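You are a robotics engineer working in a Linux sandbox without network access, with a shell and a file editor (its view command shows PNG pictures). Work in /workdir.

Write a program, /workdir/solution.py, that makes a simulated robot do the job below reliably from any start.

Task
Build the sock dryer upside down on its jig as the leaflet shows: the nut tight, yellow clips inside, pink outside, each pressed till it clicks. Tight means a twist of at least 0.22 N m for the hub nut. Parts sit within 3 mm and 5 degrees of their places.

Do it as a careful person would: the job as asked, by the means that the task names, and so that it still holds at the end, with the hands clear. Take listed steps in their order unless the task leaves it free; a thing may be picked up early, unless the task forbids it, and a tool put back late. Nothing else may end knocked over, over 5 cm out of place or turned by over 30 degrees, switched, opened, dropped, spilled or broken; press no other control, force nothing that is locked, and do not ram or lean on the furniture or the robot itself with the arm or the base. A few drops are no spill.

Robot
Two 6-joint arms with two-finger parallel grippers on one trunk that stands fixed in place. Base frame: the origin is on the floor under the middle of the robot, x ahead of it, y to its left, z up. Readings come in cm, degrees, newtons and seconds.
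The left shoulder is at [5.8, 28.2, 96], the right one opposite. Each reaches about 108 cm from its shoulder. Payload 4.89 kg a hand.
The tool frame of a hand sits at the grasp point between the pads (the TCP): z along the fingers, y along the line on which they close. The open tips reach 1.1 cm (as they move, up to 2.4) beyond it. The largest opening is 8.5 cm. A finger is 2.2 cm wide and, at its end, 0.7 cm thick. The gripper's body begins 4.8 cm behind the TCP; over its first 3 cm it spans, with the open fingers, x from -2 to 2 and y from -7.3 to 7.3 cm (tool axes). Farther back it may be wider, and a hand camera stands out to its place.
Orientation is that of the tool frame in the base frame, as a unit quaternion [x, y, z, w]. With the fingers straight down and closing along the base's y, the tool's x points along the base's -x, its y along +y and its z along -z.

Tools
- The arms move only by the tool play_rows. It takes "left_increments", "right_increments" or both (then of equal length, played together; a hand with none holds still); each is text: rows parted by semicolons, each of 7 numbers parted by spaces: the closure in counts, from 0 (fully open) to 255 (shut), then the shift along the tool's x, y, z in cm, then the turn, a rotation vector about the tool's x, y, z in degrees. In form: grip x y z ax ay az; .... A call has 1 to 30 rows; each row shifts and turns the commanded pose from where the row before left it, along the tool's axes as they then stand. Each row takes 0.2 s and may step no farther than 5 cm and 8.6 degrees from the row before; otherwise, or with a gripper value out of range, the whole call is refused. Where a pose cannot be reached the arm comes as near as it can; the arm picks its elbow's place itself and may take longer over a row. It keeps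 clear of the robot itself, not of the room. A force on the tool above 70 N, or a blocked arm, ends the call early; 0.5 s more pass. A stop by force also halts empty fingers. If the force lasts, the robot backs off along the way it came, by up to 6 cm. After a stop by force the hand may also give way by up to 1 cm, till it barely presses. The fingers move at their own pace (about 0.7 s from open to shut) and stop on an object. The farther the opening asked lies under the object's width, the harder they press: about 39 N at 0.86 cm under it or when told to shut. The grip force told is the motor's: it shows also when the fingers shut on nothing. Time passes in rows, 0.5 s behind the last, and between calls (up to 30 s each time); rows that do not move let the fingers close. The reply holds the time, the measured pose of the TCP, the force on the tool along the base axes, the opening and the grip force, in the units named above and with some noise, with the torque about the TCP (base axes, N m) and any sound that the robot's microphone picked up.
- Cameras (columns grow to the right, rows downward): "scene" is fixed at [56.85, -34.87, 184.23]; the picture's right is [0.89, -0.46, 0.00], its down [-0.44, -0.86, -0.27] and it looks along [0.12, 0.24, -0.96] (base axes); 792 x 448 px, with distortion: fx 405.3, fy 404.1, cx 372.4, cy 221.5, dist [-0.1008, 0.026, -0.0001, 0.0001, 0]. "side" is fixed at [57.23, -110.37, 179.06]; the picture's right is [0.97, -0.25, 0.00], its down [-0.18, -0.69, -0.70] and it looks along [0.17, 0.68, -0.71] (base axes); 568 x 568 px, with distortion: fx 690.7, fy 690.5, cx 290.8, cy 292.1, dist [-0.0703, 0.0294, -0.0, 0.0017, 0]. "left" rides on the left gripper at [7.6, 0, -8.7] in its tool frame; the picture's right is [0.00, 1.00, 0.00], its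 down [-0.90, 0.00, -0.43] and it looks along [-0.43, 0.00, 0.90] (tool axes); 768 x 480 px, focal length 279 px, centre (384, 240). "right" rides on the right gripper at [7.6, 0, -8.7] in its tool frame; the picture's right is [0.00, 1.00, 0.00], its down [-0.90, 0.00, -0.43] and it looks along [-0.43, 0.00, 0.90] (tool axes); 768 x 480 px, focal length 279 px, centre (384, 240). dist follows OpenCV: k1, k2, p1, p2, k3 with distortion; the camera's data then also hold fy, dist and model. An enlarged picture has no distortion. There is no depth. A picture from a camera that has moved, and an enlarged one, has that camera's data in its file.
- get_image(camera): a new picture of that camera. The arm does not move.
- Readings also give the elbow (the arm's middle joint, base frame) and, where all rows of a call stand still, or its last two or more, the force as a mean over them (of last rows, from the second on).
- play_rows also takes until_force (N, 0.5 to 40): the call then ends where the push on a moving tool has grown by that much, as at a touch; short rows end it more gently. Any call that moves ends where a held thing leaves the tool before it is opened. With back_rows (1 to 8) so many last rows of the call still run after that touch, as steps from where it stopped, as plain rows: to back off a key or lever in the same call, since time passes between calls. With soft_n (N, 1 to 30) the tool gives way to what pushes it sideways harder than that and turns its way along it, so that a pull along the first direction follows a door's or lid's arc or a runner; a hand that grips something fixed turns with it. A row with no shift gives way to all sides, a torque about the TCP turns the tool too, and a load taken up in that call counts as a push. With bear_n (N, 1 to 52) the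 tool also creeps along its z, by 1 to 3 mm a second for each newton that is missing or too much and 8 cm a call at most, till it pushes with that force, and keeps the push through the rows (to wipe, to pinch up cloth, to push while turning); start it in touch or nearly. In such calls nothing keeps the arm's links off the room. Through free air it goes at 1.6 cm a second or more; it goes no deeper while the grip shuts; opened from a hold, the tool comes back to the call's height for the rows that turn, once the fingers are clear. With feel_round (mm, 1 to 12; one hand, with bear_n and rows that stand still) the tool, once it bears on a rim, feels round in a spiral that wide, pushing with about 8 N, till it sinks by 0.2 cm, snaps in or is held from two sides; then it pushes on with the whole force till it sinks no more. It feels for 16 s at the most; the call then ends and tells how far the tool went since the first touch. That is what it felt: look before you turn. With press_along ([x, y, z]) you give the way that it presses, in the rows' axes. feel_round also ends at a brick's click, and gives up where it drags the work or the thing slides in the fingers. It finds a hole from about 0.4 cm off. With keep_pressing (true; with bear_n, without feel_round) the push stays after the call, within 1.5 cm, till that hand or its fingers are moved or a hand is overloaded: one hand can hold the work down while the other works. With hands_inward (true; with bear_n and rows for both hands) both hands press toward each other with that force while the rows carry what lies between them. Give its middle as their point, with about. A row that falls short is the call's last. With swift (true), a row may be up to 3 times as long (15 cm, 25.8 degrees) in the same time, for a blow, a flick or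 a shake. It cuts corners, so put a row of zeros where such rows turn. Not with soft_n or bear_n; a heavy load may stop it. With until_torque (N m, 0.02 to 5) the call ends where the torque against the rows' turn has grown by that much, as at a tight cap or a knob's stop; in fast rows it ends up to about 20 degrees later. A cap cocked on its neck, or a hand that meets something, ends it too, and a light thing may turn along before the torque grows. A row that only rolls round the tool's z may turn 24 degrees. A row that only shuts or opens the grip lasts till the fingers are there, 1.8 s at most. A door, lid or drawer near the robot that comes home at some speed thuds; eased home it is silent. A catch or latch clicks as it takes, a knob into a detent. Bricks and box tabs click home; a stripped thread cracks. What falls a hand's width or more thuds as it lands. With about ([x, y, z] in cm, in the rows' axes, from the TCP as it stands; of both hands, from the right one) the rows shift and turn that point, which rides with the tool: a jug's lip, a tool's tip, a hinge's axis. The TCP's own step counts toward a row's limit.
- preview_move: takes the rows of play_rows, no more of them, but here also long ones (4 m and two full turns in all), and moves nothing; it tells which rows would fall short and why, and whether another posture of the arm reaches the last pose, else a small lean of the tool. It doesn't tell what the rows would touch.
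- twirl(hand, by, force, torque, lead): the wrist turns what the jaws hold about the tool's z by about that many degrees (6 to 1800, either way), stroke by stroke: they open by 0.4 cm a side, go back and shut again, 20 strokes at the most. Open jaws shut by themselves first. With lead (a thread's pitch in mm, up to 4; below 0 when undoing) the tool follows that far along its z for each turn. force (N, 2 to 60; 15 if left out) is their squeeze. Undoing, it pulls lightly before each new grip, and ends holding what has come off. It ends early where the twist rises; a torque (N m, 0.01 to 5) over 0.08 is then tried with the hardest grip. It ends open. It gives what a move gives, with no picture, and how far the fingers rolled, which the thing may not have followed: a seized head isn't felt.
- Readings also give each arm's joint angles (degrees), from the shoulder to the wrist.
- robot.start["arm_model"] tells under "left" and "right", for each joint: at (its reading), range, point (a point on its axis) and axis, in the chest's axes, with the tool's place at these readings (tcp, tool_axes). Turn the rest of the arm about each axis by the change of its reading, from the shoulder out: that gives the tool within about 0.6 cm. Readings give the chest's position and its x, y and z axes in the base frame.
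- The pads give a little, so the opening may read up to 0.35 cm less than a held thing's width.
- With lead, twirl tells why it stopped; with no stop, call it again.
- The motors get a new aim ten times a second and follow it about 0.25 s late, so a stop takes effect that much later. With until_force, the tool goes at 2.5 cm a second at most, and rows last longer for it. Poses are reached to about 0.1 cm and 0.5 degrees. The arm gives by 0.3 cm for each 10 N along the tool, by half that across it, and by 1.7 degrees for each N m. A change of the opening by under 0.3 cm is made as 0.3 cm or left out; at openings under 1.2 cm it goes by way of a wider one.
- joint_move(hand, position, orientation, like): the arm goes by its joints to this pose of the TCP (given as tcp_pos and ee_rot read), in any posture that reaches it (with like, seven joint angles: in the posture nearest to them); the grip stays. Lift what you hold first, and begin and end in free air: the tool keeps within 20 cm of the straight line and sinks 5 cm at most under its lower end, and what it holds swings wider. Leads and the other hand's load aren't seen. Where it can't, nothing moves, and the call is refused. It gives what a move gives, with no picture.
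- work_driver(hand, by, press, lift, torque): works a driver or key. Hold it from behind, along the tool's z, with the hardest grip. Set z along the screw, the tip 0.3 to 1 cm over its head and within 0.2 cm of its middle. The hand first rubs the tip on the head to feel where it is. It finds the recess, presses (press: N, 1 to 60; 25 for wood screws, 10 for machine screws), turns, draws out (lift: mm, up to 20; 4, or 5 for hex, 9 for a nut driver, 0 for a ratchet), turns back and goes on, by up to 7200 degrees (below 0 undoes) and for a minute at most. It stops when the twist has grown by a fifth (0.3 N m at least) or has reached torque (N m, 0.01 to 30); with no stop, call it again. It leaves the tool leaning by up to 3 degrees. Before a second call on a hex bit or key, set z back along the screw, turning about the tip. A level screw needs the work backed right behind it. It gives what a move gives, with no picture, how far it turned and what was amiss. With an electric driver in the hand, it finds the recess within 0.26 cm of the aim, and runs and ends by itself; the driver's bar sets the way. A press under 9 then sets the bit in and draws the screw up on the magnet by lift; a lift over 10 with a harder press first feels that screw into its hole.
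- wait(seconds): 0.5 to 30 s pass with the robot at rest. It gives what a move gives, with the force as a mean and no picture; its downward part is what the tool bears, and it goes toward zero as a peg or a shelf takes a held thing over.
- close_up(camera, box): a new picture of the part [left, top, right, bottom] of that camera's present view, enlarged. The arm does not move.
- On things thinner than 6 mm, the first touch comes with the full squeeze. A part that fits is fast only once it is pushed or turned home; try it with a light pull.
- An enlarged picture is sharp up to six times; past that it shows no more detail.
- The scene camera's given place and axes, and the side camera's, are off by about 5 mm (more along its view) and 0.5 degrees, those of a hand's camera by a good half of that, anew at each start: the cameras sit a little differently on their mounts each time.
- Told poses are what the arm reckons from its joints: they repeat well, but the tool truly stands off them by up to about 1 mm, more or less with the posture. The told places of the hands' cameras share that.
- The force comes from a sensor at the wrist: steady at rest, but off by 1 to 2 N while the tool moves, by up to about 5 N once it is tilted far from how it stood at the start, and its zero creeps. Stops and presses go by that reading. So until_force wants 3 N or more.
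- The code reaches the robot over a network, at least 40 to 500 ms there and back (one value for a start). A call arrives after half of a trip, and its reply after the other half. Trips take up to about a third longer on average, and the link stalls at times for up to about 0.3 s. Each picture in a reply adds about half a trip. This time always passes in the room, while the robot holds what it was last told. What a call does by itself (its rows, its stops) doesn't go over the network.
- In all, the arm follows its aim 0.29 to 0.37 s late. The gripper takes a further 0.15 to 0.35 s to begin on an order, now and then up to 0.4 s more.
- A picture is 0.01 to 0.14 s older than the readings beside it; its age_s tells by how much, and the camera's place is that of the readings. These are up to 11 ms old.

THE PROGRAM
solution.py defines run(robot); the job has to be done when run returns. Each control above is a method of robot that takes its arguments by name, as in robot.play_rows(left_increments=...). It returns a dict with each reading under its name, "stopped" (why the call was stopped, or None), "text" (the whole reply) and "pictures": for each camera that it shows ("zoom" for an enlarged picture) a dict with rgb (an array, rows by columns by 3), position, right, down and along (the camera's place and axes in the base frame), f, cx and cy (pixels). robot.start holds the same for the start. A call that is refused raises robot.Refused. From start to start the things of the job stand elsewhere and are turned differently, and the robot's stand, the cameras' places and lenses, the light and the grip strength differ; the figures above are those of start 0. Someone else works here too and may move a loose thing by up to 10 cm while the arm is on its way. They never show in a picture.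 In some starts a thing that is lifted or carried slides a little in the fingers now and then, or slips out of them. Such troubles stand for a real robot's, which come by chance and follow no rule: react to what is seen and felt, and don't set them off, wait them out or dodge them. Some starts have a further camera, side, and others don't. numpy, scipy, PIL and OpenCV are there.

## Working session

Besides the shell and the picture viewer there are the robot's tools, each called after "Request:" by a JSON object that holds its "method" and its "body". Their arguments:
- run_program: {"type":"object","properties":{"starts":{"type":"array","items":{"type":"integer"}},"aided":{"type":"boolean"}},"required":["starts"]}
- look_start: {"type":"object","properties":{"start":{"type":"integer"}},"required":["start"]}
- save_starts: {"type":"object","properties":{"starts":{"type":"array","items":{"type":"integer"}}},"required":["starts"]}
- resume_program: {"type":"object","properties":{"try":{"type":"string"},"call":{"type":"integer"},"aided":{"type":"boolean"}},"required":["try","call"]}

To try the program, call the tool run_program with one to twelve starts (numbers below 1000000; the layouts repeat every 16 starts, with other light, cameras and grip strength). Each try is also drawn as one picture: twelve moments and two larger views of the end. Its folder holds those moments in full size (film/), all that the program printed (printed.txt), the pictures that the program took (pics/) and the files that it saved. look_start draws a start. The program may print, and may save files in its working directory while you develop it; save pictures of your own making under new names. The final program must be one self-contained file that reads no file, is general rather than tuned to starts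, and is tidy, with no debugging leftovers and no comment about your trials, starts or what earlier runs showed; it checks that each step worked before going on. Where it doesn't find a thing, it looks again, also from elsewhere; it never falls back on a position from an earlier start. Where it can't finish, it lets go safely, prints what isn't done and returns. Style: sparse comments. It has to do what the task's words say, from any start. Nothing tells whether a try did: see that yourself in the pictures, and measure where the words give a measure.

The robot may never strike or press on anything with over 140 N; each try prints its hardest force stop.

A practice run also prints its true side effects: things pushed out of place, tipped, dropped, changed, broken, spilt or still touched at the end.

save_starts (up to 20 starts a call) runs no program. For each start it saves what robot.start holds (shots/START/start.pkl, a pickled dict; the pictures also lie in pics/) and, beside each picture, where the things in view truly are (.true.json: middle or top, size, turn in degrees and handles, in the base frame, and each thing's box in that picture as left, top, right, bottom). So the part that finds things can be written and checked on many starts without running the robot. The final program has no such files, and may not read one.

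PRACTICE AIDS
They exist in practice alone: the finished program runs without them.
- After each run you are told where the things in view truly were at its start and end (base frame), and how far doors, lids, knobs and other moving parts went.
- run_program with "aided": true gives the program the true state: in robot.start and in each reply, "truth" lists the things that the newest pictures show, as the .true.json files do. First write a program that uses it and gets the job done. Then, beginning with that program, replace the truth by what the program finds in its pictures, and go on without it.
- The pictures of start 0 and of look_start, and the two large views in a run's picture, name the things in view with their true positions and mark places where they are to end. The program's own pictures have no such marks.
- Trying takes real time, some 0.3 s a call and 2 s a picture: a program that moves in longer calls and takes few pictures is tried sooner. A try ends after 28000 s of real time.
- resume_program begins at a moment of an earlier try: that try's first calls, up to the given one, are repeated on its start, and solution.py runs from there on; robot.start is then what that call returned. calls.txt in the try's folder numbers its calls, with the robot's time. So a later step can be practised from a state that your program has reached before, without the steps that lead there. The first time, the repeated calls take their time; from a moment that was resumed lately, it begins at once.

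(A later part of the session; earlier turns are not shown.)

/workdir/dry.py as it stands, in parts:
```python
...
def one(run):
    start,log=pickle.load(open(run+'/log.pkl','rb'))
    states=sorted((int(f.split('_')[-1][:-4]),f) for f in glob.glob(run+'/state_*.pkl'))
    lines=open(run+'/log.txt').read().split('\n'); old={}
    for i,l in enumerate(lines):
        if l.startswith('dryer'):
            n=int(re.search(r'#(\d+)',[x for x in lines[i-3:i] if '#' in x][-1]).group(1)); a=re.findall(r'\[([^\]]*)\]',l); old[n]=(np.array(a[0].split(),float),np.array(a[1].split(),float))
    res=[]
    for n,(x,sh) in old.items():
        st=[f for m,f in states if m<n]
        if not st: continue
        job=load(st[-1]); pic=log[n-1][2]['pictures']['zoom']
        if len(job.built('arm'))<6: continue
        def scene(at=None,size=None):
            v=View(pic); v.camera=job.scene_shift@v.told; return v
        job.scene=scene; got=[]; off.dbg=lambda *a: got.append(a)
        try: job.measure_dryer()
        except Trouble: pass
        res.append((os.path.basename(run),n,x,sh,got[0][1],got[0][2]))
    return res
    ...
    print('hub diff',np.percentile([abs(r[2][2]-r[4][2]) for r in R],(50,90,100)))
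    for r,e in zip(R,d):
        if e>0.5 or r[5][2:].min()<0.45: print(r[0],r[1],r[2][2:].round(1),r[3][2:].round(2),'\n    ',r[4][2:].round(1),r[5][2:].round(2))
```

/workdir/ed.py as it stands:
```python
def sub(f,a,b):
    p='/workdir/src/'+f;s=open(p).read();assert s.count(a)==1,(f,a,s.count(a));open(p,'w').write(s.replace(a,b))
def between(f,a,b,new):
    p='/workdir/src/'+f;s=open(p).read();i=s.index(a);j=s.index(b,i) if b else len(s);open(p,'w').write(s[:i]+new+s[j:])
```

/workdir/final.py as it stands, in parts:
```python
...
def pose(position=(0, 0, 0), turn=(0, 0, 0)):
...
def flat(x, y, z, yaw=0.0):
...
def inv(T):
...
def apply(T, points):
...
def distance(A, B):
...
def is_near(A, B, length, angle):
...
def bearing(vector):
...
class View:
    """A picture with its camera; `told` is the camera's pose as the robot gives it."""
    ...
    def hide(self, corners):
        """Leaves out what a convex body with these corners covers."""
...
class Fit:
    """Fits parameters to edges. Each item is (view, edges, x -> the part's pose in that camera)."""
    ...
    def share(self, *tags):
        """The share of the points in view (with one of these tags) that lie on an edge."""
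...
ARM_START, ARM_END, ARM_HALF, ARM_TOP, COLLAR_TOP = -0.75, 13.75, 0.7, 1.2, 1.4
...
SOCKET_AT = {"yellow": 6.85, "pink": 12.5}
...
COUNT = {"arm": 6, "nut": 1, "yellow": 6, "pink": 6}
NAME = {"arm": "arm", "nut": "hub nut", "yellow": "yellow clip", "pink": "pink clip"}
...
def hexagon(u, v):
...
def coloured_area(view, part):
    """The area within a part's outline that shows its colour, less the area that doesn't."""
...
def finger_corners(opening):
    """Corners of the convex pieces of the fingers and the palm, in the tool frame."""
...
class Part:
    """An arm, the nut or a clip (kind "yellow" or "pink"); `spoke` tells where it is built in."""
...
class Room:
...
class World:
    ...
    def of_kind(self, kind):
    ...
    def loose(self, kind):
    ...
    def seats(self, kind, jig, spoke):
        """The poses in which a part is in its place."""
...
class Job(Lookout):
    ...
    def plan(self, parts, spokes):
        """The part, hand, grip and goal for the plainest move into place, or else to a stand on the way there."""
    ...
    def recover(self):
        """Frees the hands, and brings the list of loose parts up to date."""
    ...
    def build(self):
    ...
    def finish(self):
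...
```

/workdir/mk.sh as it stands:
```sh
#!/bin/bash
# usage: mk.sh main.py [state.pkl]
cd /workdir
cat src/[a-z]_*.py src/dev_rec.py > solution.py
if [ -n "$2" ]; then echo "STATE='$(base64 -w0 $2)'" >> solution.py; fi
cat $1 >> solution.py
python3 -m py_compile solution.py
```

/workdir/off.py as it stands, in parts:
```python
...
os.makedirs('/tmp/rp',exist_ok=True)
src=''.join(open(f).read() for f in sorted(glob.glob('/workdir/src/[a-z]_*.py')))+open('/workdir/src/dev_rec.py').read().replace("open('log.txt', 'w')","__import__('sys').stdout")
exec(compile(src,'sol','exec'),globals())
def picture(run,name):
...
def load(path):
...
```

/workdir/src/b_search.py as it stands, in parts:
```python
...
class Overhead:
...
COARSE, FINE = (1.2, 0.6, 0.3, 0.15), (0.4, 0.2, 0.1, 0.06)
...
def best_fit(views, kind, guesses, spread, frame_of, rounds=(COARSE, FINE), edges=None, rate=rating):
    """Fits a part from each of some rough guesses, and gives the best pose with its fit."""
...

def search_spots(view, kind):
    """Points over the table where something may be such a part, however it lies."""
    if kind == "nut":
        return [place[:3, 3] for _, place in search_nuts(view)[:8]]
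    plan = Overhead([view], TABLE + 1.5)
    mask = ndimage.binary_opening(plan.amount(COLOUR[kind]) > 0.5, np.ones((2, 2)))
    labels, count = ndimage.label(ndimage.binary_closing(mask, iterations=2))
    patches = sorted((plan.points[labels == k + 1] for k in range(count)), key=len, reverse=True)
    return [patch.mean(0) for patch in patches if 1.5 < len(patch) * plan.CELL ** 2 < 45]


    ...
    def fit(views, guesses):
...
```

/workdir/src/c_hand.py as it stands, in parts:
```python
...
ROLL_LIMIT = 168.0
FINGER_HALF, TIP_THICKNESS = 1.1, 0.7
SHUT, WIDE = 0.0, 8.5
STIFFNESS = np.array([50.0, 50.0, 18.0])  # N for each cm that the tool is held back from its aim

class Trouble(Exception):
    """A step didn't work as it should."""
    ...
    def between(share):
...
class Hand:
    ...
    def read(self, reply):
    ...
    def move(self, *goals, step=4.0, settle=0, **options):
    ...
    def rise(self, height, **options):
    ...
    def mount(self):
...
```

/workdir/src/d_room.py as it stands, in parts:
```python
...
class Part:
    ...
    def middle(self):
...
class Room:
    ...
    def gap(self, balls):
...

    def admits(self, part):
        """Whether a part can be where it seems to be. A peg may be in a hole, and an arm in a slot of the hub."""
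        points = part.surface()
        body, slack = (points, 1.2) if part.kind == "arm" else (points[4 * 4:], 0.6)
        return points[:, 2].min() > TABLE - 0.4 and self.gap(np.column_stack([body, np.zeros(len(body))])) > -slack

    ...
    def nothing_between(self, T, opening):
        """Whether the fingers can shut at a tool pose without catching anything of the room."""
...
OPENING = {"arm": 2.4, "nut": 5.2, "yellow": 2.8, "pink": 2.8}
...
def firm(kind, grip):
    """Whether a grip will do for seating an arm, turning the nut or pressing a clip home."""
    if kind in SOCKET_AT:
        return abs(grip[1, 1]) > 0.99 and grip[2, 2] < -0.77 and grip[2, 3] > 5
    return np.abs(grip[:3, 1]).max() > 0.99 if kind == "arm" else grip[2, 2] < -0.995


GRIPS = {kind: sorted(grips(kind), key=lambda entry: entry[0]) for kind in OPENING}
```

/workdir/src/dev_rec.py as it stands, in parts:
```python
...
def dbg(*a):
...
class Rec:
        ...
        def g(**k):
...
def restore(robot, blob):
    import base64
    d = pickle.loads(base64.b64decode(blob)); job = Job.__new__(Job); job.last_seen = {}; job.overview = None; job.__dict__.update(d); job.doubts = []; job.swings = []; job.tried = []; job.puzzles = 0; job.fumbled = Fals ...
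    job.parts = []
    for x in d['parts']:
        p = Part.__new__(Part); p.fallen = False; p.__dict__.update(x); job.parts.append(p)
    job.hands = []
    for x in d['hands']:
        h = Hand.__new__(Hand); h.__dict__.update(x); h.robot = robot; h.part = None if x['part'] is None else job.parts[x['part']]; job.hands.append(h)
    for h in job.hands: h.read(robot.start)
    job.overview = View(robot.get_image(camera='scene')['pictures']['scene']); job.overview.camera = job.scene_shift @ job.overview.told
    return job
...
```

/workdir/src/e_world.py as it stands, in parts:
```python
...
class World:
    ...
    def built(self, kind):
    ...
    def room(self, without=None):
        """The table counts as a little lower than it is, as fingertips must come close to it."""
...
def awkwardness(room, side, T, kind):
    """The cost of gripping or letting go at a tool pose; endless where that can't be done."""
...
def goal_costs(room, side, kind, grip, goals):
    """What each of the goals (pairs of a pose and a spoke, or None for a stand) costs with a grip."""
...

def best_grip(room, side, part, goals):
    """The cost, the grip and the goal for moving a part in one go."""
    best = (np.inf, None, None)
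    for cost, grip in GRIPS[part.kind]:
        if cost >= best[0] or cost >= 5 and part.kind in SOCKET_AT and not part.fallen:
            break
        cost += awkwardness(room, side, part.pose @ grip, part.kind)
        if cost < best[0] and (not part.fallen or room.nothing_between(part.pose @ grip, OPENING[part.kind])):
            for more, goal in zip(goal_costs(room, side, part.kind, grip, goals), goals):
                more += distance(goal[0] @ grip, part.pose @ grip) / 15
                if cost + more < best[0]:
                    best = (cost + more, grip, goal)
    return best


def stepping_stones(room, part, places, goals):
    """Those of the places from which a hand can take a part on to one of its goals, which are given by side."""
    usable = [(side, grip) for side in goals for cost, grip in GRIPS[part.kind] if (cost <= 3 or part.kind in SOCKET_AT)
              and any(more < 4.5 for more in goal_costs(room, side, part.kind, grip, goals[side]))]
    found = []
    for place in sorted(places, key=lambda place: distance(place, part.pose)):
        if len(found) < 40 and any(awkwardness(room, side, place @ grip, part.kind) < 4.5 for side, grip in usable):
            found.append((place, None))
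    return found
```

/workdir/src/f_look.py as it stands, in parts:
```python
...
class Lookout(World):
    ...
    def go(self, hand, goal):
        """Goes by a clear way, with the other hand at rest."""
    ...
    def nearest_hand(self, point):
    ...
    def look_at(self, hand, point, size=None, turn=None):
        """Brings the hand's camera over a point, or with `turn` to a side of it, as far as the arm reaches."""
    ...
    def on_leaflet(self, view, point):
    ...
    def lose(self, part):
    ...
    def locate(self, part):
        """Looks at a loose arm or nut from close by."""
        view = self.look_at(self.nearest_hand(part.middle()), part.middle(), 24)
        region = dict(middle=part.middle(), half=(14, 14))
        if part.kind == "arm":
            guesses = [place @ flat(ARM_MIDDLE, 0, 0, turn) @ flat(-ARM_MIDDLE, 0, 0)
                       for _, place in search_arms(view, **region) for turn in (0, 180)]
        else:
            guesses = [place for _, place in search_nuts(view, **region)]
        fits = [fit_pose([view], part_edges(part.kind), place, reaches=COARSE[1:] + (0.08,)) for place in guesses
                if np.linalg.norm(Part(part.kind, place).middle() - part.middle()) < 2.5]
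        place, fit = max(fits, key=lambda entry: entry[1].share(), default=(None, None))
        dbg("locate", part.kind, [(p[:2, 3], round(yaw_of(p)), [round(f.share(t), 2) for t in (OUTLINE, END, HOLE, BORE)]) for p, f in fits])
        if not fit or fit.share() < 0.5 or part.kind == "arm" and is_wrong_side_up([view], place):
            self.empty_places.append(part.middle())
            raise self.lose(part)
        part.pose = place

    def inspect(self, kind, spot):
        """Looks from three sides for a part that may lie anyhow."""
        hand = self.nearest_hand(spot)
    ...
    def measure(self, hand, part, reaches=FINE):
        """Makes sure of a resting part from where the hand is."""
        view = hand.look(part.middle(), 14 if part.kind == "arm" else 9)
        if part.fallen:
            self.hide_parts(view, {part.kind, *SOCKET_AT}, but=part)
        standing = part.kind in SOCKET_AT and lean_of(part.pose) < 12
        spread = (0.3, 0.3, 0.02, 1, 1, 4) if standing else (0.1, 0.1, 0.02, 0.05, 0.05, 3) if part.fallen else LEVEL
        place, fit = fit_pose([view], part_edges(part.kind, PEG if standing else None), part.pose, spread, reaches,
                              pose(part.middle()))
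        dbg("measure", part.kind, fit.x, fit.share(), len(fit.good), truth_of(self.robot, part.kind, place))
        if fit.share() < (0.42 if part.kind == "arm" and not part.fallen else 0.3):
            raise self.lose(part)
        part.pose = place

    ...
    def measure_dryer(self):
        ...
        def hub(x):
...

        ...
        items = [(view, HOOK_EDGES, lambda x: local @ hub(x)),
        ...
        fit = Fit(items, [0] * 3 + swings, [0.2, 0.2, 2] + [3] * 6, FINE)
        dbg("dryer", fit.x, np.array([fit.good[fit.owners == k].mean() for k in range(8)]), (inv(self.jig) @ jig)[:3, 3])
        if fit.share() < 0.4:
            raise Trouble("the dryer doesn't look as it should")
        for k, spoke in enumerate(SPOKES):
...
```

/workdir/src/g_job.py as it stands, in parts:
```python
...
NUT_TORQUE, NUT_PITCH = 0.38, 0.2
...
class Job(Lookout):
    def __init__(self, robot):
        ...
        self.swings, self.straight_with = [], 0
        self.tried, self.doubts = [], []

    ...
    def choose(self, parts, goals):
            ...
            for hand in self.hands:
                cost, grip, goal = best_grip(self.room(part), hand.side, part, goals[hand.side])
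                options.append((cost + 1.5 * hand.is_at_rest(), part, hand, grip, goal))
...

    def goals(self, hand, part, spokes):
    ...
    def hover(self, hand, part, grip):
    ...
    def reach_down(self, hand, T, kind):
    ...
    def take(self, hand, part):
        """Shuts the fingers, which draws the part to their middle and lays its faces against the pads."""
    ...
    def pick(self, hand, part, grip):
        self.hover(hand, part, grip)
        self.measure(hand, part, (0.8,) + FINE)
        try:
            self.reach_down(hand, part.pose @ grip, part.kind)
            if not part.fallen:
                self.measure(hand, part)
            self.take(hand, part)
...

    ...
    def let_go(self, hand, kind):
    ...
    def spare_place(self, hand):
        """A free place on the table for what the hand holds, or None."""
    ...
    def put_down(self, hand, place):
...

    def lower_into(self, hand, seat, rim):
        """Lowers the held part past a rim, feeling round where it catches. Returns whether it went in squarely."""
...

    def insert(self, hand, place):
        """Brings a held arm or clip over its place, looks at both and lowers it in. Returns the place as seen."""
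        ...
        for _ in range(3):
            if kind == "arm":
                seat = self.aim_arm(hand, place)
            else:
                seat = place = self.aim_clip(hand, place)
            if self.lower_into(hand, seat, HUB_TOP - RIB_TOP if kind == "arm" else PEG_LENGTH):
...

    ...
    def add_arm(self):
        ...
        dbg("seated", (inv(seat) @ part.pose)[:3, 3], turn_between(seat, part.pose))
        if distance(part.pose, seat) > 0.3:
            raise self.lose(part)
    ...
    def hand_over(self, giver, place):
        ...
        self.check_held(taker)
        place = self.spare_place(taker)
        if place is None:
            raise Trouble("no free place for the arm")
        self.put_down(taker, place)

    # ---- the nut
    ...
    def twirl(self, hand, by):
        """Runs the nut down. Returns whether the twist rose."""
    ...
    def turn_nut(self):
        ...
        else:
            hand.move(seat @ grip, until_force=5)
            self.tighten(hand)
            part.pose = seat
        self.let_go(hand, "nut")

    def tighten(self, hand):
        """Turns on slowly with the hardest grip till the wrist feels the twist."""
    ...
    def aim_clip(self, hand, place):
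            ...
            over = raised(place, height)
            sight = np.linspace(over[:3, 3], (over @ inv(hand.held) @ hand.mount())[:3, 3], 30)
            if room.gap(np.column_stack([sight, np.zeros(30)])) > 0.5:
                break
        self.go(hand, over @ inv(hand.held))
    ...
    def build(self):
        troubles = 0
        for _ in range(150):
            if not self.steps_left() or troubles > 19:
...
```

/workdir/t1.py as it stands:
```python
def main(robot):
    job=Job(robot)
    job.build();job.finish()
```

```bash
cd /workdir && cat > /tmp/e.py <<'E'
from ed import *
# far-end grips aren't firm
sub('d_room.py','''    return np.abs(grip[:3, 1]).max() > 0.99 if kind == "arm" else grip[2, 2] < -0.995
''','''    if kind == "arm":
        return np.abs(grip[:3, 1]).max() > 0.99 and apply(grip, (0, 0, 1.8))[0] < 11
    return grip[2, 2] < -0.995
''')
sub('d_room.py','''    def admits(self, part):''','''    def is_in_sight(self, T, point):
        """Whether the hand's camera has a free view of a point from a tool pose."""
        return self.gap(np.column_stack([np.linspace(point, apply(T, CAMERA_AT), 30), np.zeros(30)])) > 0.5

    def admits(self, part):''')
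sub('c_hand.py','''FINGER_HALF, TIP_THICKNESS = 1.1, 0.7
''','''FINGER_HALF, TIP_THICKNESS = 1.1, 0.7
CAMERA_AT = (7.6, 0.0, -8.7)
''')
sub('g_job.py','''            sight = np.linspace(over[:3, 3], (over @ inv(hand.held) @ hand.mount())[:3, 3], 30)
            if room.gap(np.column_stack([sight, np.zeros(30)])) > 0.5:
''','''            if room.is_in_sight(over @ inv(hand.held), over[:3, 3]):
''')
between('e_world.py','def best_grip','def stepping_stones','''def best_grip(room, side, part, goals, setbacks):
    """The cost, the grip and the goal for moving a part in one go. Tool poses that have failed cost more."""
    best = (np.inf, None, None)
    for cost, grip in GRIPS[part.kind]:
        if cost >= best[0] or cost >= 5 and part.kind in SOCKET_AT and not part.fallen:
            break
        T = part.pose @ grip
        cost += awkwardness(room, side, T, part.kind) + 2 * sum(is_near(T, other, 1, 14) for other in setbacks)
        if cost < best[0] and part.kind in SOCKET_AT and not room.is_in_sight(T, part.middle()):
            cost += 4
        if cost < best[0] and (not part.fallen or room.nothing_between(T, OPENING[part.kind])):
            for more, goal in zip(goal_costs(room, side, part.kind, grip, goals), goals):
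                more += distance(goal[0] @ grip, T) / 15
                if cost + more < best[0]:
                    best = (cost + more, grip, goal)
    return best


''')
sub('g_job.py','part, goals[hand.side])','part, goals[hand.side], self.setbacks)')
sub('g_job.py','self.tried, self.doubts = [], []','self.tried, self.setbacks, self.doubts = [], [], []')
sub('g_job.py','''        self.hover(hand, part, grip)
        self.measure(hand, part, (0.8,) + FINE)
        try:
            self.reach_down(hand, part.pose @ grip, part.kind)
            if not part.fallen:
''','''        self.setbacks.append(part.pose @ grip)
        self.hover(hand, part, grip)
        self.measure(hand, part, (0.8,) + FINE)
        try:
            self.reach_down(hand, part.pose @ grip, part.kind)
            if not part.fallen and self.room(part).is_in_sight(hand.pose, part.middle()):
''')
sub('g_job.py','''                troubles = 0
                checkpoint''','''                troubles, self.setbacks = 0, []
                checkpoint''')
sub('dev_rec.py','job.tried = [];','job.tried = []; job.setbacks = [];')
# pin end
sub('b_search.py','''def search_spots(''','''def stands_proud(view, place):
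    """Whether an arm that seems to lie in its slot has its pin end up on the hub."""
    end = place @ flat(ARM_END, 0, 0)
    guesses = [end @ pose(turn=(0, pitch, 0)) @ flat(-ARM_END, 0, 0) for pitch in (0, 2.3, 4.6)]
    found, _ = best_fit([view], "arm", guesses, (0.3, 0.3, 0.02, 0.05, 3, 3), lambda guess: end, [(0.8,) + FINE])
    dbg("proud", found[2, 3] - place[2, 3])
    return found[2, 3] - place[2, 3] > 0.55


def search_spots(''')
sub('f_look.py','''        """Makes sure of a resting part from where the hand is."""''','''        """Makes sure of a resting part from where the hand is. Returns the picture."""''')
sub('f_look.py','''        part.pose = place

    def measure_held''','''        part.pose = place
        return view

    def measure_held''')
sub('g_job.py','''        self.measure(hand, part, (0.8,) + FINE)
        dbg("seated"''','''        view = self.measure(hand, part, (0.8,) + FINE)
        dbg("seated"''')
sub('g_job.py','if distance(part.pose, seat) > 0.3:','if distance(part.pose, seat) > 0.3 or stands_proud(view, part.pose):')
# nut
sub('g_job.py','''        else:
            hand.move(seat @ grip, until_force=5)
            self.tighten(hand)
            part.pose = seat
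        self.let_go(hand, "nut")
''','''        elif distance(hand.pose, seat @ grip) > 0.6:
            return self.take_off_nut(hand, part)
        else:
            hand.move(seat @ grip, until_force=5)
            self.tighten(hand)
            part.pose = seat
        self.let_go(hand, "nut")

    def take_off_nut(self, hand, part):
        """Undoes a nut that binds too high, and looks for an arm that stands proud under it."""
        held = inv(hand.pose) @ part.pose
        hand.read(self.robot.twirl(hand=hand.side, by=-1800, lead=-10 * NUT_PITCH, force=15))
        part.pose, part.spoke = hand.pose @ held, None
        self.take(hand, part)
        if not hand.rise(2.5, step=0.5, until_force=12):
            part.spoke = 0
            self.let_go(hand, "nut")
            raise Trouble("the hub nut binds")
        self.lay_aside(hand)
        for arm in self.built("arm").values():
            if stands_proud(self.look_at(self.nearest_hand(arm.middle()), arm.middle(), 16), arm.pose):
                raise self.lose(arm)
''')
sub('g_job.py','''        place = self.spare_place(taker)
        if place is None:
            raise Trouble("no free place for the arm")
        self.put_down(taker, place)
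''','''        self.lay_aside(taker)
''')
sub('g_job.py','''    def lower_into(''','''    def lay_aside(self, hand):
        place = self.spare_place(hand)
        if place is None:
            raise Trouble(f"no free place for the {NAME[hand.part.kind]}")
        self.put_down(hand, place)

    def lower_into(''')
sub('f_look.py','''        if fit.share() < 0.4:
            raise Trouble("the dryer''','''        if fit.share() < 0.4 or min(fit.good[fit.owners == 2 + k].sum() for k in range(6)) < 15:
            raise Trouble("the dryer''')
E
PYTHONPATH=. python3 /tmp/e.py && python3 - <<'E'
import sys; sys.path.insert(0,'/workdir')
from off import *
print(sorted({(round(apply(g,(0,0,1.8))[0],1),firm('arm',g)) for c,g in GRIPS['arm'] if abs(g[1,1])>0.999 and g[2,2]<0}))
E
sed -i 's/np.array(\[fit.good\[fit.owners == k\].mean() for k in range(8)\]), /np.array([fit.good[fit.owners == k].mean() for k in range(8)]), min(fit.good[fit.owners == 2 + k].sum() for k in range(6)), /' src/f_look.py; sed -i 's/got\[0\]\[1\],got\[0\]\[2\]))/got[0][1],got[0][2],got[0][3]))/; s/^    for r,e in zip(R,d):/    print("fewest",sorted(int(r[6]) for r in R)[:20]); d*=0; R=[]\n    for r,e in zip(R,d):/' dry.py; python3 dry.py; awk '$1>=74 && $1<=86' runs/055_start113/calls.txt | tr '\n' ';'
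```

```text
[(np.float64(2.8), np.True_), (np.float64(4.0), np.True_), (np.float64(6.0), np.True_), (np.float64(9.7), np.True_), (np.float64(12.5), np.False_)]
363 abs diff [0.009 0.017 2.487 2.805]
min share old [0.091 0.121 0.129 0.136 0.136 0.136 0.136 0.152 0.389 0.397 0.397 0.397]
min share new [0.381 0.389 0.389 0.389 0.406 0.413 0.413 0.429 0.429 0.429 0.429 0.464]
hub diff [0.012 0.032 0.094]
fewest [28, 34, 35, 35, 37, 38, 39, 39, 40, 41, 41, 41, 41, 42, 42, 43, 44, 44, 44, 44]
74 126.8 s play_rows;75 127.9 s play_rows;76 130.5 s play_rows;77 132.0 s play_rows;78 133.3 s play_rows;79 133.5 s close_up;80 139.9 s play_rows;81 143.8 s play_rows;82 144.0 s close_up;83 147.3 s play_rows;84 147.4 s close_up;85 148.6 s wait;86 149.9 s play_rows;
```

```bash
cd /workdir && cat > /tmp/e.py <<'E'
from ed import *
between('f_look.py','''        swings = [max(np.arange(-9''','''        for k, spoke in enumerate(SPOKES):''','''        areas, swings = zip(*(max((coloured_area(view, Part("arm", seat @ flat(0, 0, 0, swing))), swing)
                                  for swing in np.arange(-9, 9.1, 0.5))
                              for spoke in SPOKES for seat in self.seats("arm", self.jig, spoke)))
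        fit = Fit(items, (0, 0, 0) + swings, [0.2, 0.2, 2] + [3] * 6, FINE)
        dbg("dryer", fit.x, np.array([fit.good[fit.owners == k].mean() for k in range(8)]), min(areas), (inv(self.jig) @ jig)[:3, 3])
        if fit.share() < 0.4 or min(areas) < -8:
            raise Trouble("the dryer doesn't look as it should")
''')
E
PYTHONPATH=. python3 /tmp/e.py && python3 dry.py | tail -1; cat > t12.py <<'E'
class J(Job):
    def add_nut(self): raise SystemExit
def main(robot):
    job=restore(robot,STATE); job.__class__=J
    part=min(job.loose('arm'),key=lambda p:np.linalg.norm(p.middle()[:2]-(100.8,-11.3)))
    part.pose=job.seats('arm',job.jig,-150)[0]
    job.lose(part); job.recover()
    job.build();job.finish()
E
sed -i 's/^    job.overview = View(robot.get_image/    job.overview = View(robot.get_image/' src/dev_rec.py; ./mk.sh t12.py runs/057_start113/state_62.pkl
```

```text
fewest [1, 2, 2, 2, 2, 2, 2, 2, 2, 2, 2, 2, 2, 2, 2, 2, 2, 2, 2, 2]
```

Request:
{"method": "resume_program", "body": {"try": "055_start113", "call": 79, "aided": true}}

```text
start 113: the program ran to its end; ended at 363 s after 132 calls; force stops 0; side effects: none; picture: runs/058_start113/film.png
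truly, at the start (base frame, cm): dryer arm middle [70.6, 19.6, 74.7], turned 38.0 degrees; dryer arm middle [73.7, -22.8, 74.7], turned -44.0 degrees; dryer arm middle [101.2, 44.1, 74.7], turned 94.0 degrees; dryer arm middle [100.8, -11.3, 74.7], turned -111.0 degrees; dryer arm middle [101.9, 33.9, 74.7], turned -180.0 degrees; dryer arm middle [89.0, -43.5, 74.7], turned 171.0 degrees; hub nut middle [99.0, 22.1, 75.2], turned 127.0 degrees; yellow sock clip middle [85.0, 38.0, 78.0], turned -90.0 degrees; yellow sock clip middle [85.0, 32.5, 78.0], turned -90.0 degrees; yellow sock clip middle [85.0, 27.0, 78.0], turned -90.0 degrees; yellow sock clip middle [90.6, 38.0, 78.0], turned -90.0 degrees; yellow sock clip middle [90.6, 32.5, 78.0], turned -90.0 degrees; yellow sock clip middle [90.6, 27.0, 78.0], turned -90.0 degrees; pink sock clip middle [85.0, -25.0, 78.0], turned -90.0 degrees; pink sock clip middle [85.0, -30.5, 78.0], turned -90.0 degrees; pink sock clip middle [85.0, -36.0, 78.0], turned -90.0 degrees
truly, at the end (base frame, cm): dryer arm middle [83.3, 9.7, 76.3], turned 90.0 degrees; dryer arm middle [75.7, 5.4, 76.3], turned 149.0 degrees; dryer arm middle [91.0, 5.3, 76.3], turned 30.0 degrees; dryer arm middle [75.7, -3.4, 76.3], turned -151.0 degrees; dryer arm middle [91.0, -3.5, 76.3], turned -30.0 degrees; dryer arm middle [83.3, -7.8, 76.3], turned -90.0 degrees; hub nut middle [99.0, 22.1, 75.2], turned 127.0 degrees; yellow sock clip middle [85.0, 38.0, 78.0], turned -90.0 degrees; yellow sock clip middle [85.0, 32.5, 78.0], turned -90.0 degrees; yellow sock clip middle [85.0, 27.0, 78.0], turned -90.0 degrees; yellow sock clip middle [90.6, 38.0, 78.0], turned -90.0 degrees; yellow sock clip middle [90.6, 32.5, 78.0], turned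 -90.0 degrees; yellow sock clip middle [90.6, 27.0, 78.0], turned -90.0 degrees; pink sock clip middle [85.0, -25.0, 78.0], turned -90.0 degrees; pink sock clip middle [85.0, -30.5, 78.0], turned -90.0 degrees; pink sock clip middle [85.0, -36.0, 78.0], turned -90.0 degrees
Trouble: the arm isn't where it was.
Trouble: the arm isn't where it was.
exit
```

```bash
cd /workdir && grep -v "^   #" runs/058_start113/log.txt | grep -E "^(plan|inspect|seated|proud|TROUBLE|stir|locate|measure|spots)" | cut -c1-170 | head -50; cat > t12.py <<'E'
class J(Job):
    def add_clip(self,kind): raise SystemExit
def main(robot):
    job=restore(robot,STATE); job.__class__=J
    for h in job.hands: h.opening=h.width
    job.build();job.finish()
E
./mk.sh t12.py runs/057_start113/state_199.pkl
```

```text
locate arm [(array([70.856, -5.955]), 30, [0.5, 0.62, 0.15, 0.07]), (array([82.101,  0.578]), -150, [0.5, 0.67, 0.15, 0.07])]
TROUBLE the arm isn't where it was
spots arm [76.138 -2.988 74.   ] [array([75.659, -3.108, 75.5  ])]
inspect arm [75.659 -3.108 75.5  ] (array([[-0.86 , -0.504,  0.077, 80.824],
plan arm 2.384 left (array([4.   , 0.   , 2.559]), array([-1.,  0.,  0.]), array([ 0.,  0., -1.]), array([81.329, -0.206, 75.605]), -150)
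measure arm [ 0.184 -0.102 -0.019  0.007 -0.011 -0.218] 0.868 174 T:est-true [ 0.05 -0.02  0.1 ] yaw 0.1 tilt 4.7/5
measure arm [ 0.068 -0.103  0.009  0.001 -0.002 -0.011] 0.965 170 T:est-true [-0.   -0.04  0.  ] yaw -0.4 tilt 0.1/0
seated [-0.008  0.125  0.009] [ 0.     0.002 -0.011]
proud 0.141
locate arm [(array([65.477, 15.567]), 38, [0.75, 1.0, 1.0, 0.42]), (array([75.782, 23.497]), -142, [0.75, 1.0, 0.0, 0.03])]
plan arm 2.061 left (array([4.   , 0.   , 2.559]), array([-1.,  0.,  0.]), array([ 0.,  0., -1.]), array([83.324,  3.242, 75.606]), 90)
measure arm [ 0.047  0.04  -0.002 -0.009  0.012 -0.025] 0.948 174 T:est-true [ 0.08 -0.03 -0.01] yaw -0.5 tilt 0.0/0
measure arm [ 0.005  0.011  0.013 -0.003  0.004  0.025] 1.0 122 T:est-true [ 0.08 -0.02  0.  ] yaw -0.4 tilt 0.0/0
measure arm [ 0.081 -0.108  0.004 -0.007 -0.     0.188] 0.936 172 T:est-true [ 0.13 -0.01  0.  ] yaw -0.0 tilt 0.0/0
seated [-0.108 -0.102  0.005] [-0.001  0.007  0.188]
proud 0.167
locate arm [(array([101.738,  37.495]), 94, [0.92, 1.0, 0.85, 0.78]), (array([100.753,  50.468]), -86, [0.92, 1.0, 0.0, 0.03])]
plan arm 7.025 left (array([4.   , 0.376, 2.901]), array([-1.,  0.,  0.]), array([ 0.   , -0.208, -0.978]), array([96.866, 49.93 , 74.012]), None)
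measure arm [-0.01   0.05  -0.022 -0.032  0.001 -0.064] 0.789 194 T:est-true [ 0.04 -0.07 -0.03] yaw 0.3 tilt 0.0/0
measure arm [ 0.014  0.026  0.007 -0.005  0.     0.02 ] 0.87 162 T:est-true [ 0.05 -0.05 -0.02] yaw 0.3 tilt 0.0/0
locate arm [(array([83.96 , 49.753]), 0, [1.0, 1.0, 0.15, 0.07]), (array([96.964, 49.842]), -180, [0.99, 1.0, 0.9, 0.7])]
plan arm 5.516 left (array([9.386, 0.   , 2.713]), array([-0.985,  0.   , -0.174]), array([ 0.174,  0.   , -0.985]), array([85.315,  2.09 , 75.606]), 30)
measure arm [0. 0. 0. 0. 0. 0.] 0.0 156 T:est-true [ 6.86 -3.31 -0.  ] yaw -0.6 tilt 0.0/0
TROUBLE the arm isn't where it was
locate arm [(array([77.127, 52.938]), 1, [0.99, 1.0, 0.0, 0.0]), (array([90.128, 53.085]), -179, [1.0, 1.0, 0.95, 0.68])]
plan arm 5.815 left (array([9.386, 0.   , 2.713]), array([-0.985,  0.   , -0.174]), array([ 0.174,  0.   , -0.985]), array([85.315,  2.09 , 75.606]), 30)
measure arm [-0.027  0.043  0.013  0.     0.004 -0.063] 0.955 156 T:est-true [ 0.   -0.05  0.01] yaw -0.4 tilt 0.0/0
measure arm [ 0.015 -0.003  0.01   0.    -0.007 -0.015] 0.929 156 T:est-true [ 0.02 -0.05  0.02] yaw -0.4 tilt 0.0/0
measure arm [ 0.057 -0.04  -0.006 -0.008  0.015 -0.294] 0.974 156 T:est-true [ 0.04 -0.04  0.01] yaw -0.3 tilt 0.1/0
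seated [ 0.029 -0.029 -0.004] [ 0.     0.017 -0.294]
proud 0.086
locate arm [(array([95.426, 33.846]), 0, [0.99, 0.8, 0.15, 0.1]), (array([108.427,  33.901]), -180, [0.96, 0.8, 0.75, 0.6])]
plan arm 4.216 left (array([10.014, -0.   ,  2.713]), array([ 0.985, -0.   , -0.174]), array([-0.174,  0.   , -0.985]), array([90.372, 56.436, 74.012]), None)
measure arm [ 0.054  0.013  0.004 -0.     0.021 -0.03 ] 0.874 198 T:est-true [ 0.08 -0.01 -0.  ] yaw 0.2 tilt 0.0/0
measure arm [-0.002 -0.009  0.02  -0.    -0.003 -0.015] 0.844 154 T:est-true [ 0.08 -0.02  0.02] yaw 0.2 tilt 0.0/0
locate arm [(array([90.423, 43.209]), 90, [0.79, 1.0, 0.0, 0.05]), (array([90.385, 56.207]), -90, [0.78, 1.0, 1.0, 0.93])]
plan arm 6.196 left (array([5.686, 0.   , 2.713]), array([-0.985,  0.   , -0.174]), array([ 0.174,  0.   , -0.985]), array([85.313, -0.21 , 75.606]), -30)
measure arm [-0.    -0.043  0.011 -0.001  0.    -0.027] 0.928 181 T:est-true [ 0.1  -0.14  0.01] yaw 0.1 tilt 0.0/0
measure arm [-0.008  0.014  0.02   0.003  0.     0.032] 0.902 174 T:est-true [ 0.09 -0.12  0.03] yaw 0.2 tilt 0.0/0
measure arm [ 0.007  0.004 -0.006  0.008  0.012 -0.249] 0.836 177 T:est-true [ 0.03 -0.    0.01] yaw -0.4 tilt 0.0/0
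seated [ 0.004  0.035 -0.004] [ 0.001  0.014 -0.249]
proud 0.113
```

Request:
{"method": "resume_program", "body": {"try": "055_start113", "call": 206, "aided": true}}

```text
start 113: the program ran to its end; ended at 801 s after 129 calls; force stops 0; side effects: none; picture: runs/059_start113/film.png
truly, at the start (base frame, cm): dryer arm middle [70.6, 19.6, 74.7], turned 38.0 degrees; dryer arm middle [73.7, -22.8, 74.7], turned -44.0 degrees; dryer arm middle [101.2, 44.1, 74.7], turned 94.0 degrees; dryer arm middle [100.8, -11.3, 74.7], turned -111.0 degrees; dryer arm middle [101.9, 33.9, 74.7], turned -180.0 degrees; dryer arm middle [89.0, -43.5, 74.7], turned 171.0 degrees; hub nut middle [99.0, 22.1, 75.2], turned 127.0 degrees; yellow sock clip middle [85.0, 38.0, 78.0], turned -90.0 degrees; yellow sock clip middle [85.0, 32.5, 78.0], turned -90.0 degrees; yellow sock clip middle [85.0, 27.0, 78.0], turned -90.0 degrees; yellow sock clip middle [90.6, 38.0, 78.0], turned -90.0 degrees; yellow sock clip middle [90.6, 32.5, 78.0], turned -90.0 degrees; yellow sock clip middle [90.6, 27.0, 78.0], turned -90.0 degrees; pink sock clip middle [85.0, -25.0, 78.0], turned -90.0 degrees; pink sock clip middle [85.0, -30.5, 78.0], turned -90.0 degrees; pink sock clip middle [85.0, -36.0, 78.0], turned -90.0 degrees
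truly, at the end (base frame, cm): dryer arm middle [83.4, 9.9, 76.3], turned 90.0 degrees; dryer arm middle [75.8, 5.5, 76.3], turned 150.0 degrees; dryer arm middle [91.0, 5.3, 76.3], turned 30.0 degrees; dryer arm middle [75.7, -3.3, 76.3], turned -150.0 degrees; dryer arm middle [90.9, -3.4, 76.3], turned -30.0 degrees; dryer arm middle [83.3, -7.7, 76.3], turned -90.0 degrees; hub nut middle [83.3, 1.1, 78.0], turned -176.0 degrees; yellow sock clip middle [85.0, 38.0, 78.0], turned -90.0 degrees; yellow sock clip middle [85.0, 32.5, 78.0], turned -90.0 degrees; yellow sock clip middle [85.0, 27.0, 78.0], turned -90.0 degrees; yellow sock clip middle [90.6, 38.0, 78.0], turned -90.0 degrees; yellow sock clip middle [90.6, 32.5, 78.0], turned -90.0 degrees; yellow sock clip middle [90.6, 27.0, 78.0], turned -90.0 degrees; pink sock clip middle [85.0, -25.0, 78.0], turned -90.0 degrees; pink sock clip middle [85.0, -30.5, 78.0], turned -90.0 degrees; pink sock clip middle [85.0, -36.0, 78.0], turned -90.0 degrees
Trouble: the arm isn't where it was.
Trouble: the arm isn't where it was.
exit
```

```bash
cd /workdir && grep -E "^(nut|proud|tight|TROUBLE)| twirl " runs/059_start113/log.txt | cut -c1-60,170-330; cat > /tmp/e.py <<'E'
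from ed import *
sub('f_look.py','''            if score > 1.3 and len(self.of_kind(part.kind)) < COUNT[part.kind] and not self.on_leaflet(view, part.middle()) \\
                    and all(np.linalg.norm((point - part.middle())[:2]) > 1.5 for point in taken):
''','''            is_new = all(np.linalg.norm((point - part.middle())[:2]) > 1.5 for point in taken)
            on_table = hexagon(*apply(inv(self.jig), part.middle())[:2]) > 0 and not self.on_leaflet(view, part.middle())
            if score > 1.3 and is_new and on_table and len(self.of_kind(part.kind)) < COUNT[part.kind]:
''')
E
PYTHONPATH=. python3 /tmp/e.py; cat > before.py <<'E'
"""pictures taken just before each recovery of a tidy try"""
import sys,glob,os,subprocess
run=sys.argv[1]
calls=[l.split() for l in open(run+'/calls.txt')]
pics=sorted(int(os.path.basename(f).split('_')[0]) for f in glob.glob(run+'/pics/*.png') if not os.path.basename(f).startswith('000'))
shots=[i for i,c in enumerate(calls) if c[3] in('get_image','close_up')]
for i,c in enumerate(calls[:-6]):
    if c[3]=='wait' and not any(x[3] in('wait','twirl') for x in calls[i-4:i]):
        k=sum(s<i for s in shots); print(c[0],c[1],'pics',pics[k-3:k+1],len(shots),len(pics))
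E
for s in 109 110 106; do python3 before.py runs/055_start$s | head -3; done
```

```text
nut [ 0.073 -0.013 -0.11  -0.158  0.254  0.   ] 0.963 [ 0.07
   #6 twirl l t 383.4 [83.3, 0.97, 80.82] F [-0.3, 0.7, 0.8], 'strokes: 2', 'stopped: the twist at the wrist rose to the torque asked for']
   #7 twirl l t 407.5 [83.26, 0.98, 81.53] F [0.7, 0.8, -0.4okes: 3', 'stopped: it has come off its thread and is still held']
proud -0.013
proud -0.095
proud -0.012
proud 0.966
TROUBLE the arm isn't where it was
TROUBLE the arm isn't where it was
proud 0.026
   #77 twirl l t 584.5 [83.28, 0.96, 80.75] F [-0.1, 0.2, 0.00.0', 'strokes: 4']
nut [-0.007 -0.05  -0.247 -0.109  0.156 -0.   ] 0.918 [-0.00
   #84 twirl l t 639.0 [83.33, 1.0, 80.3] F [0.4, 0.3, -0.5]0.0', 'strokes: 5']
nut [ 0.088 -0.019  0.041 -0.071  0.171 -0.   ] 0.932 [ 0.08
   #91 twirl l t 696.5 [83.24, 0.95, 79.93] F [0.1, 0.5, 0.1.0', 'strokes: 5']
nut [ 0.063 -0.039 -0.002 -0.072  0.143  0.   ] 0.932 [ 0.06
   #98 twirl l t 737.2 [83.25, 1.0, 79.81] F [-0.3, 0.3, -0.316.0', 'strokes: 4', 'stopped: the twist at the wrist rose to the torque asked for']
tight 0.44
37 86.9 pics [42, 46, 47, 58] 129 129
52 106.2 pics [58, 62, 65, 73] 135 135
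299 722.3 pics [323, 335, 338, 347] 135 135
126 202.1 pics [145, 148, 150, 156] 168 168
313 713.1 pics [327, 338, 350, 361] 168 168
411 912.2 pics [440, 454, 457, 462] 168 168
```

```bash
cd /workdir && W=420 C=3 python3 mont.py runs/055_start109 42 46 47 && cp v/m.png v/m1.png && W=420 C=3 python3 mont.py runs/055_start110 58 62 65 && python3 -c "
import cv2,numpy as np
cv2.imwrite('v/m.png',np.vstack([cv2.imread('v/m1.png'),cv2.imread('v/m.png')]))"
```

```text
(no output)
```

View /workdir/v/m.png

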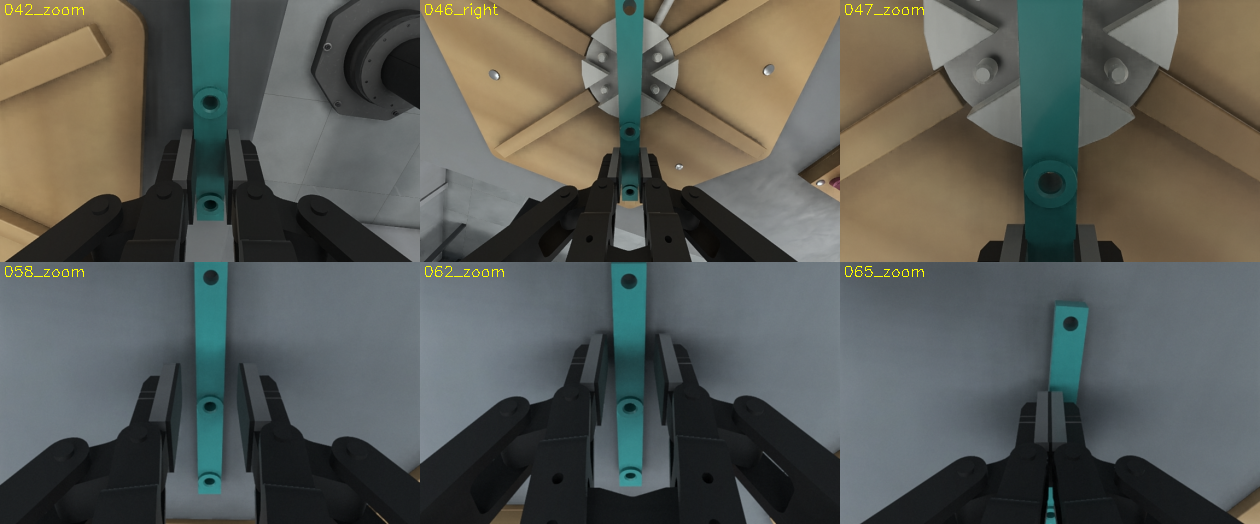

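```bash
cd /workdir && ls runs/055_start109/pics | grep png | sed -n 12,24p | tr '\n' ' '; cat > /tmp/a.py <<'E'
import sys; sys.path.insert(0,'/workdir')
from off import *
job=load('/workdir/runs/057_start113/state_43.pkl'); M=job.hands[1].mount()
for name in ('035_zoom','039_zoom','042_zoom','046_right'):
    try: v=View(picture('055_start109',name))
    except Exception as e: print(name,'none'); continue
    P=v.told@inv(M)
    for c in finger_corners(1.4): v.hide(apply(P,c))
    level=P[:3,0]*(1,1,0); yaw=bearing(-level)
    C=flat(*apply(P,(0,0,1.8)),yaw)
    G=[C@pose(turn=(0,p,0))@flat(-x,0,-z) for p in range(-25,26,5) for x in (8.5,9.5,10.5,11.5) for z in (0.8,)]
    T,f=best_fit([v],'arm',G,(0.5,0.3,0.5,1,5,2),lambda g:C)
    print(name,P[:3,3],'tool z',P[:3,2],'arm',T[:3,3],'x axis',T[:3,0],'grip in arm',apply(inv(T),C[:3,3]),f.share())
E
python3 /tmp/a.py
```

```text
024_right.png 026_right.png 029_scene.png 032_zoom.png 034_zoom.png 038_zoom.png 042_zoom.png 046_right.png 047_zoom.png 058_right.png 060_zoom.png 063_zoom.png 066_zoom.png 035_zoom none
039_zoom none
042_zoom [59.445 -7.39  78.025] tool z [ 0.001  0.006 -1.   ] arm [ 60.888 -17.336  75.918] x axis [-0.144  0.99  -0.003] grip in arm [10.06  -0.008  0.333] 0.9805825242718447
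046_right [73.036 -7.12  80.682] tool z [-0.024 -0.013 -1.   ] arm [81.651 -2.144 78.271] x axis [-0.865 -0.501  0.022] grip in arm [10.008 -0.011  0.393] 0.9366197183098591
```

```bash
cd /workdir && cat > /tmp/a.py <<'E'
import sys; sys.path.insert(0,'/workdir')
from off import *
import off,time,collections
off.dbg=lambda *a:0
cnt=collections.Counter();t=time.time()
for run in sorted(glob.glob('/workdir/runs/052_*'))[:12]:
    for f in glob.glob(run+'/state_*.pkl'):
        job=load(f); job.setbacks=[]
        if not job.tight or not job.straight_with: continue
        kind='yellow' if len(job.built('yellow'))<6 else 'pink'
        if len(job.built(kind))==6 or any(p.fallen for p in job.loose(kind)): continue
        spoke=max((s for s in SPOKES if s not in job.built(kind)),key=lambda s:job.seats(kind,job.jig,s)[0][0,3])
        res=[]
        for on in (1,0):
            keep=Room.is_in_sight
            if not on: Room.is_in_sight=lambda *a:True
            part,hand,grip,goal=job.plan(job.loose(kind),[spoke]); Room.is_in_sight=keep
            res.append((job.room(part).is_in_sight(part.pose@grip,part.middle()),goal[1] is not None))
        cnt[tuple(res)]+=1
print(cnt,time.time()-t)
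E
python3 /tmp/a.py; ./mk.sh t1.py
```

```text
Counter({((True, True), (True, True)): 141, ((True, True), (False, True)): 12, ((True, False), (True, False)): 1}) 11.25831913948059
```

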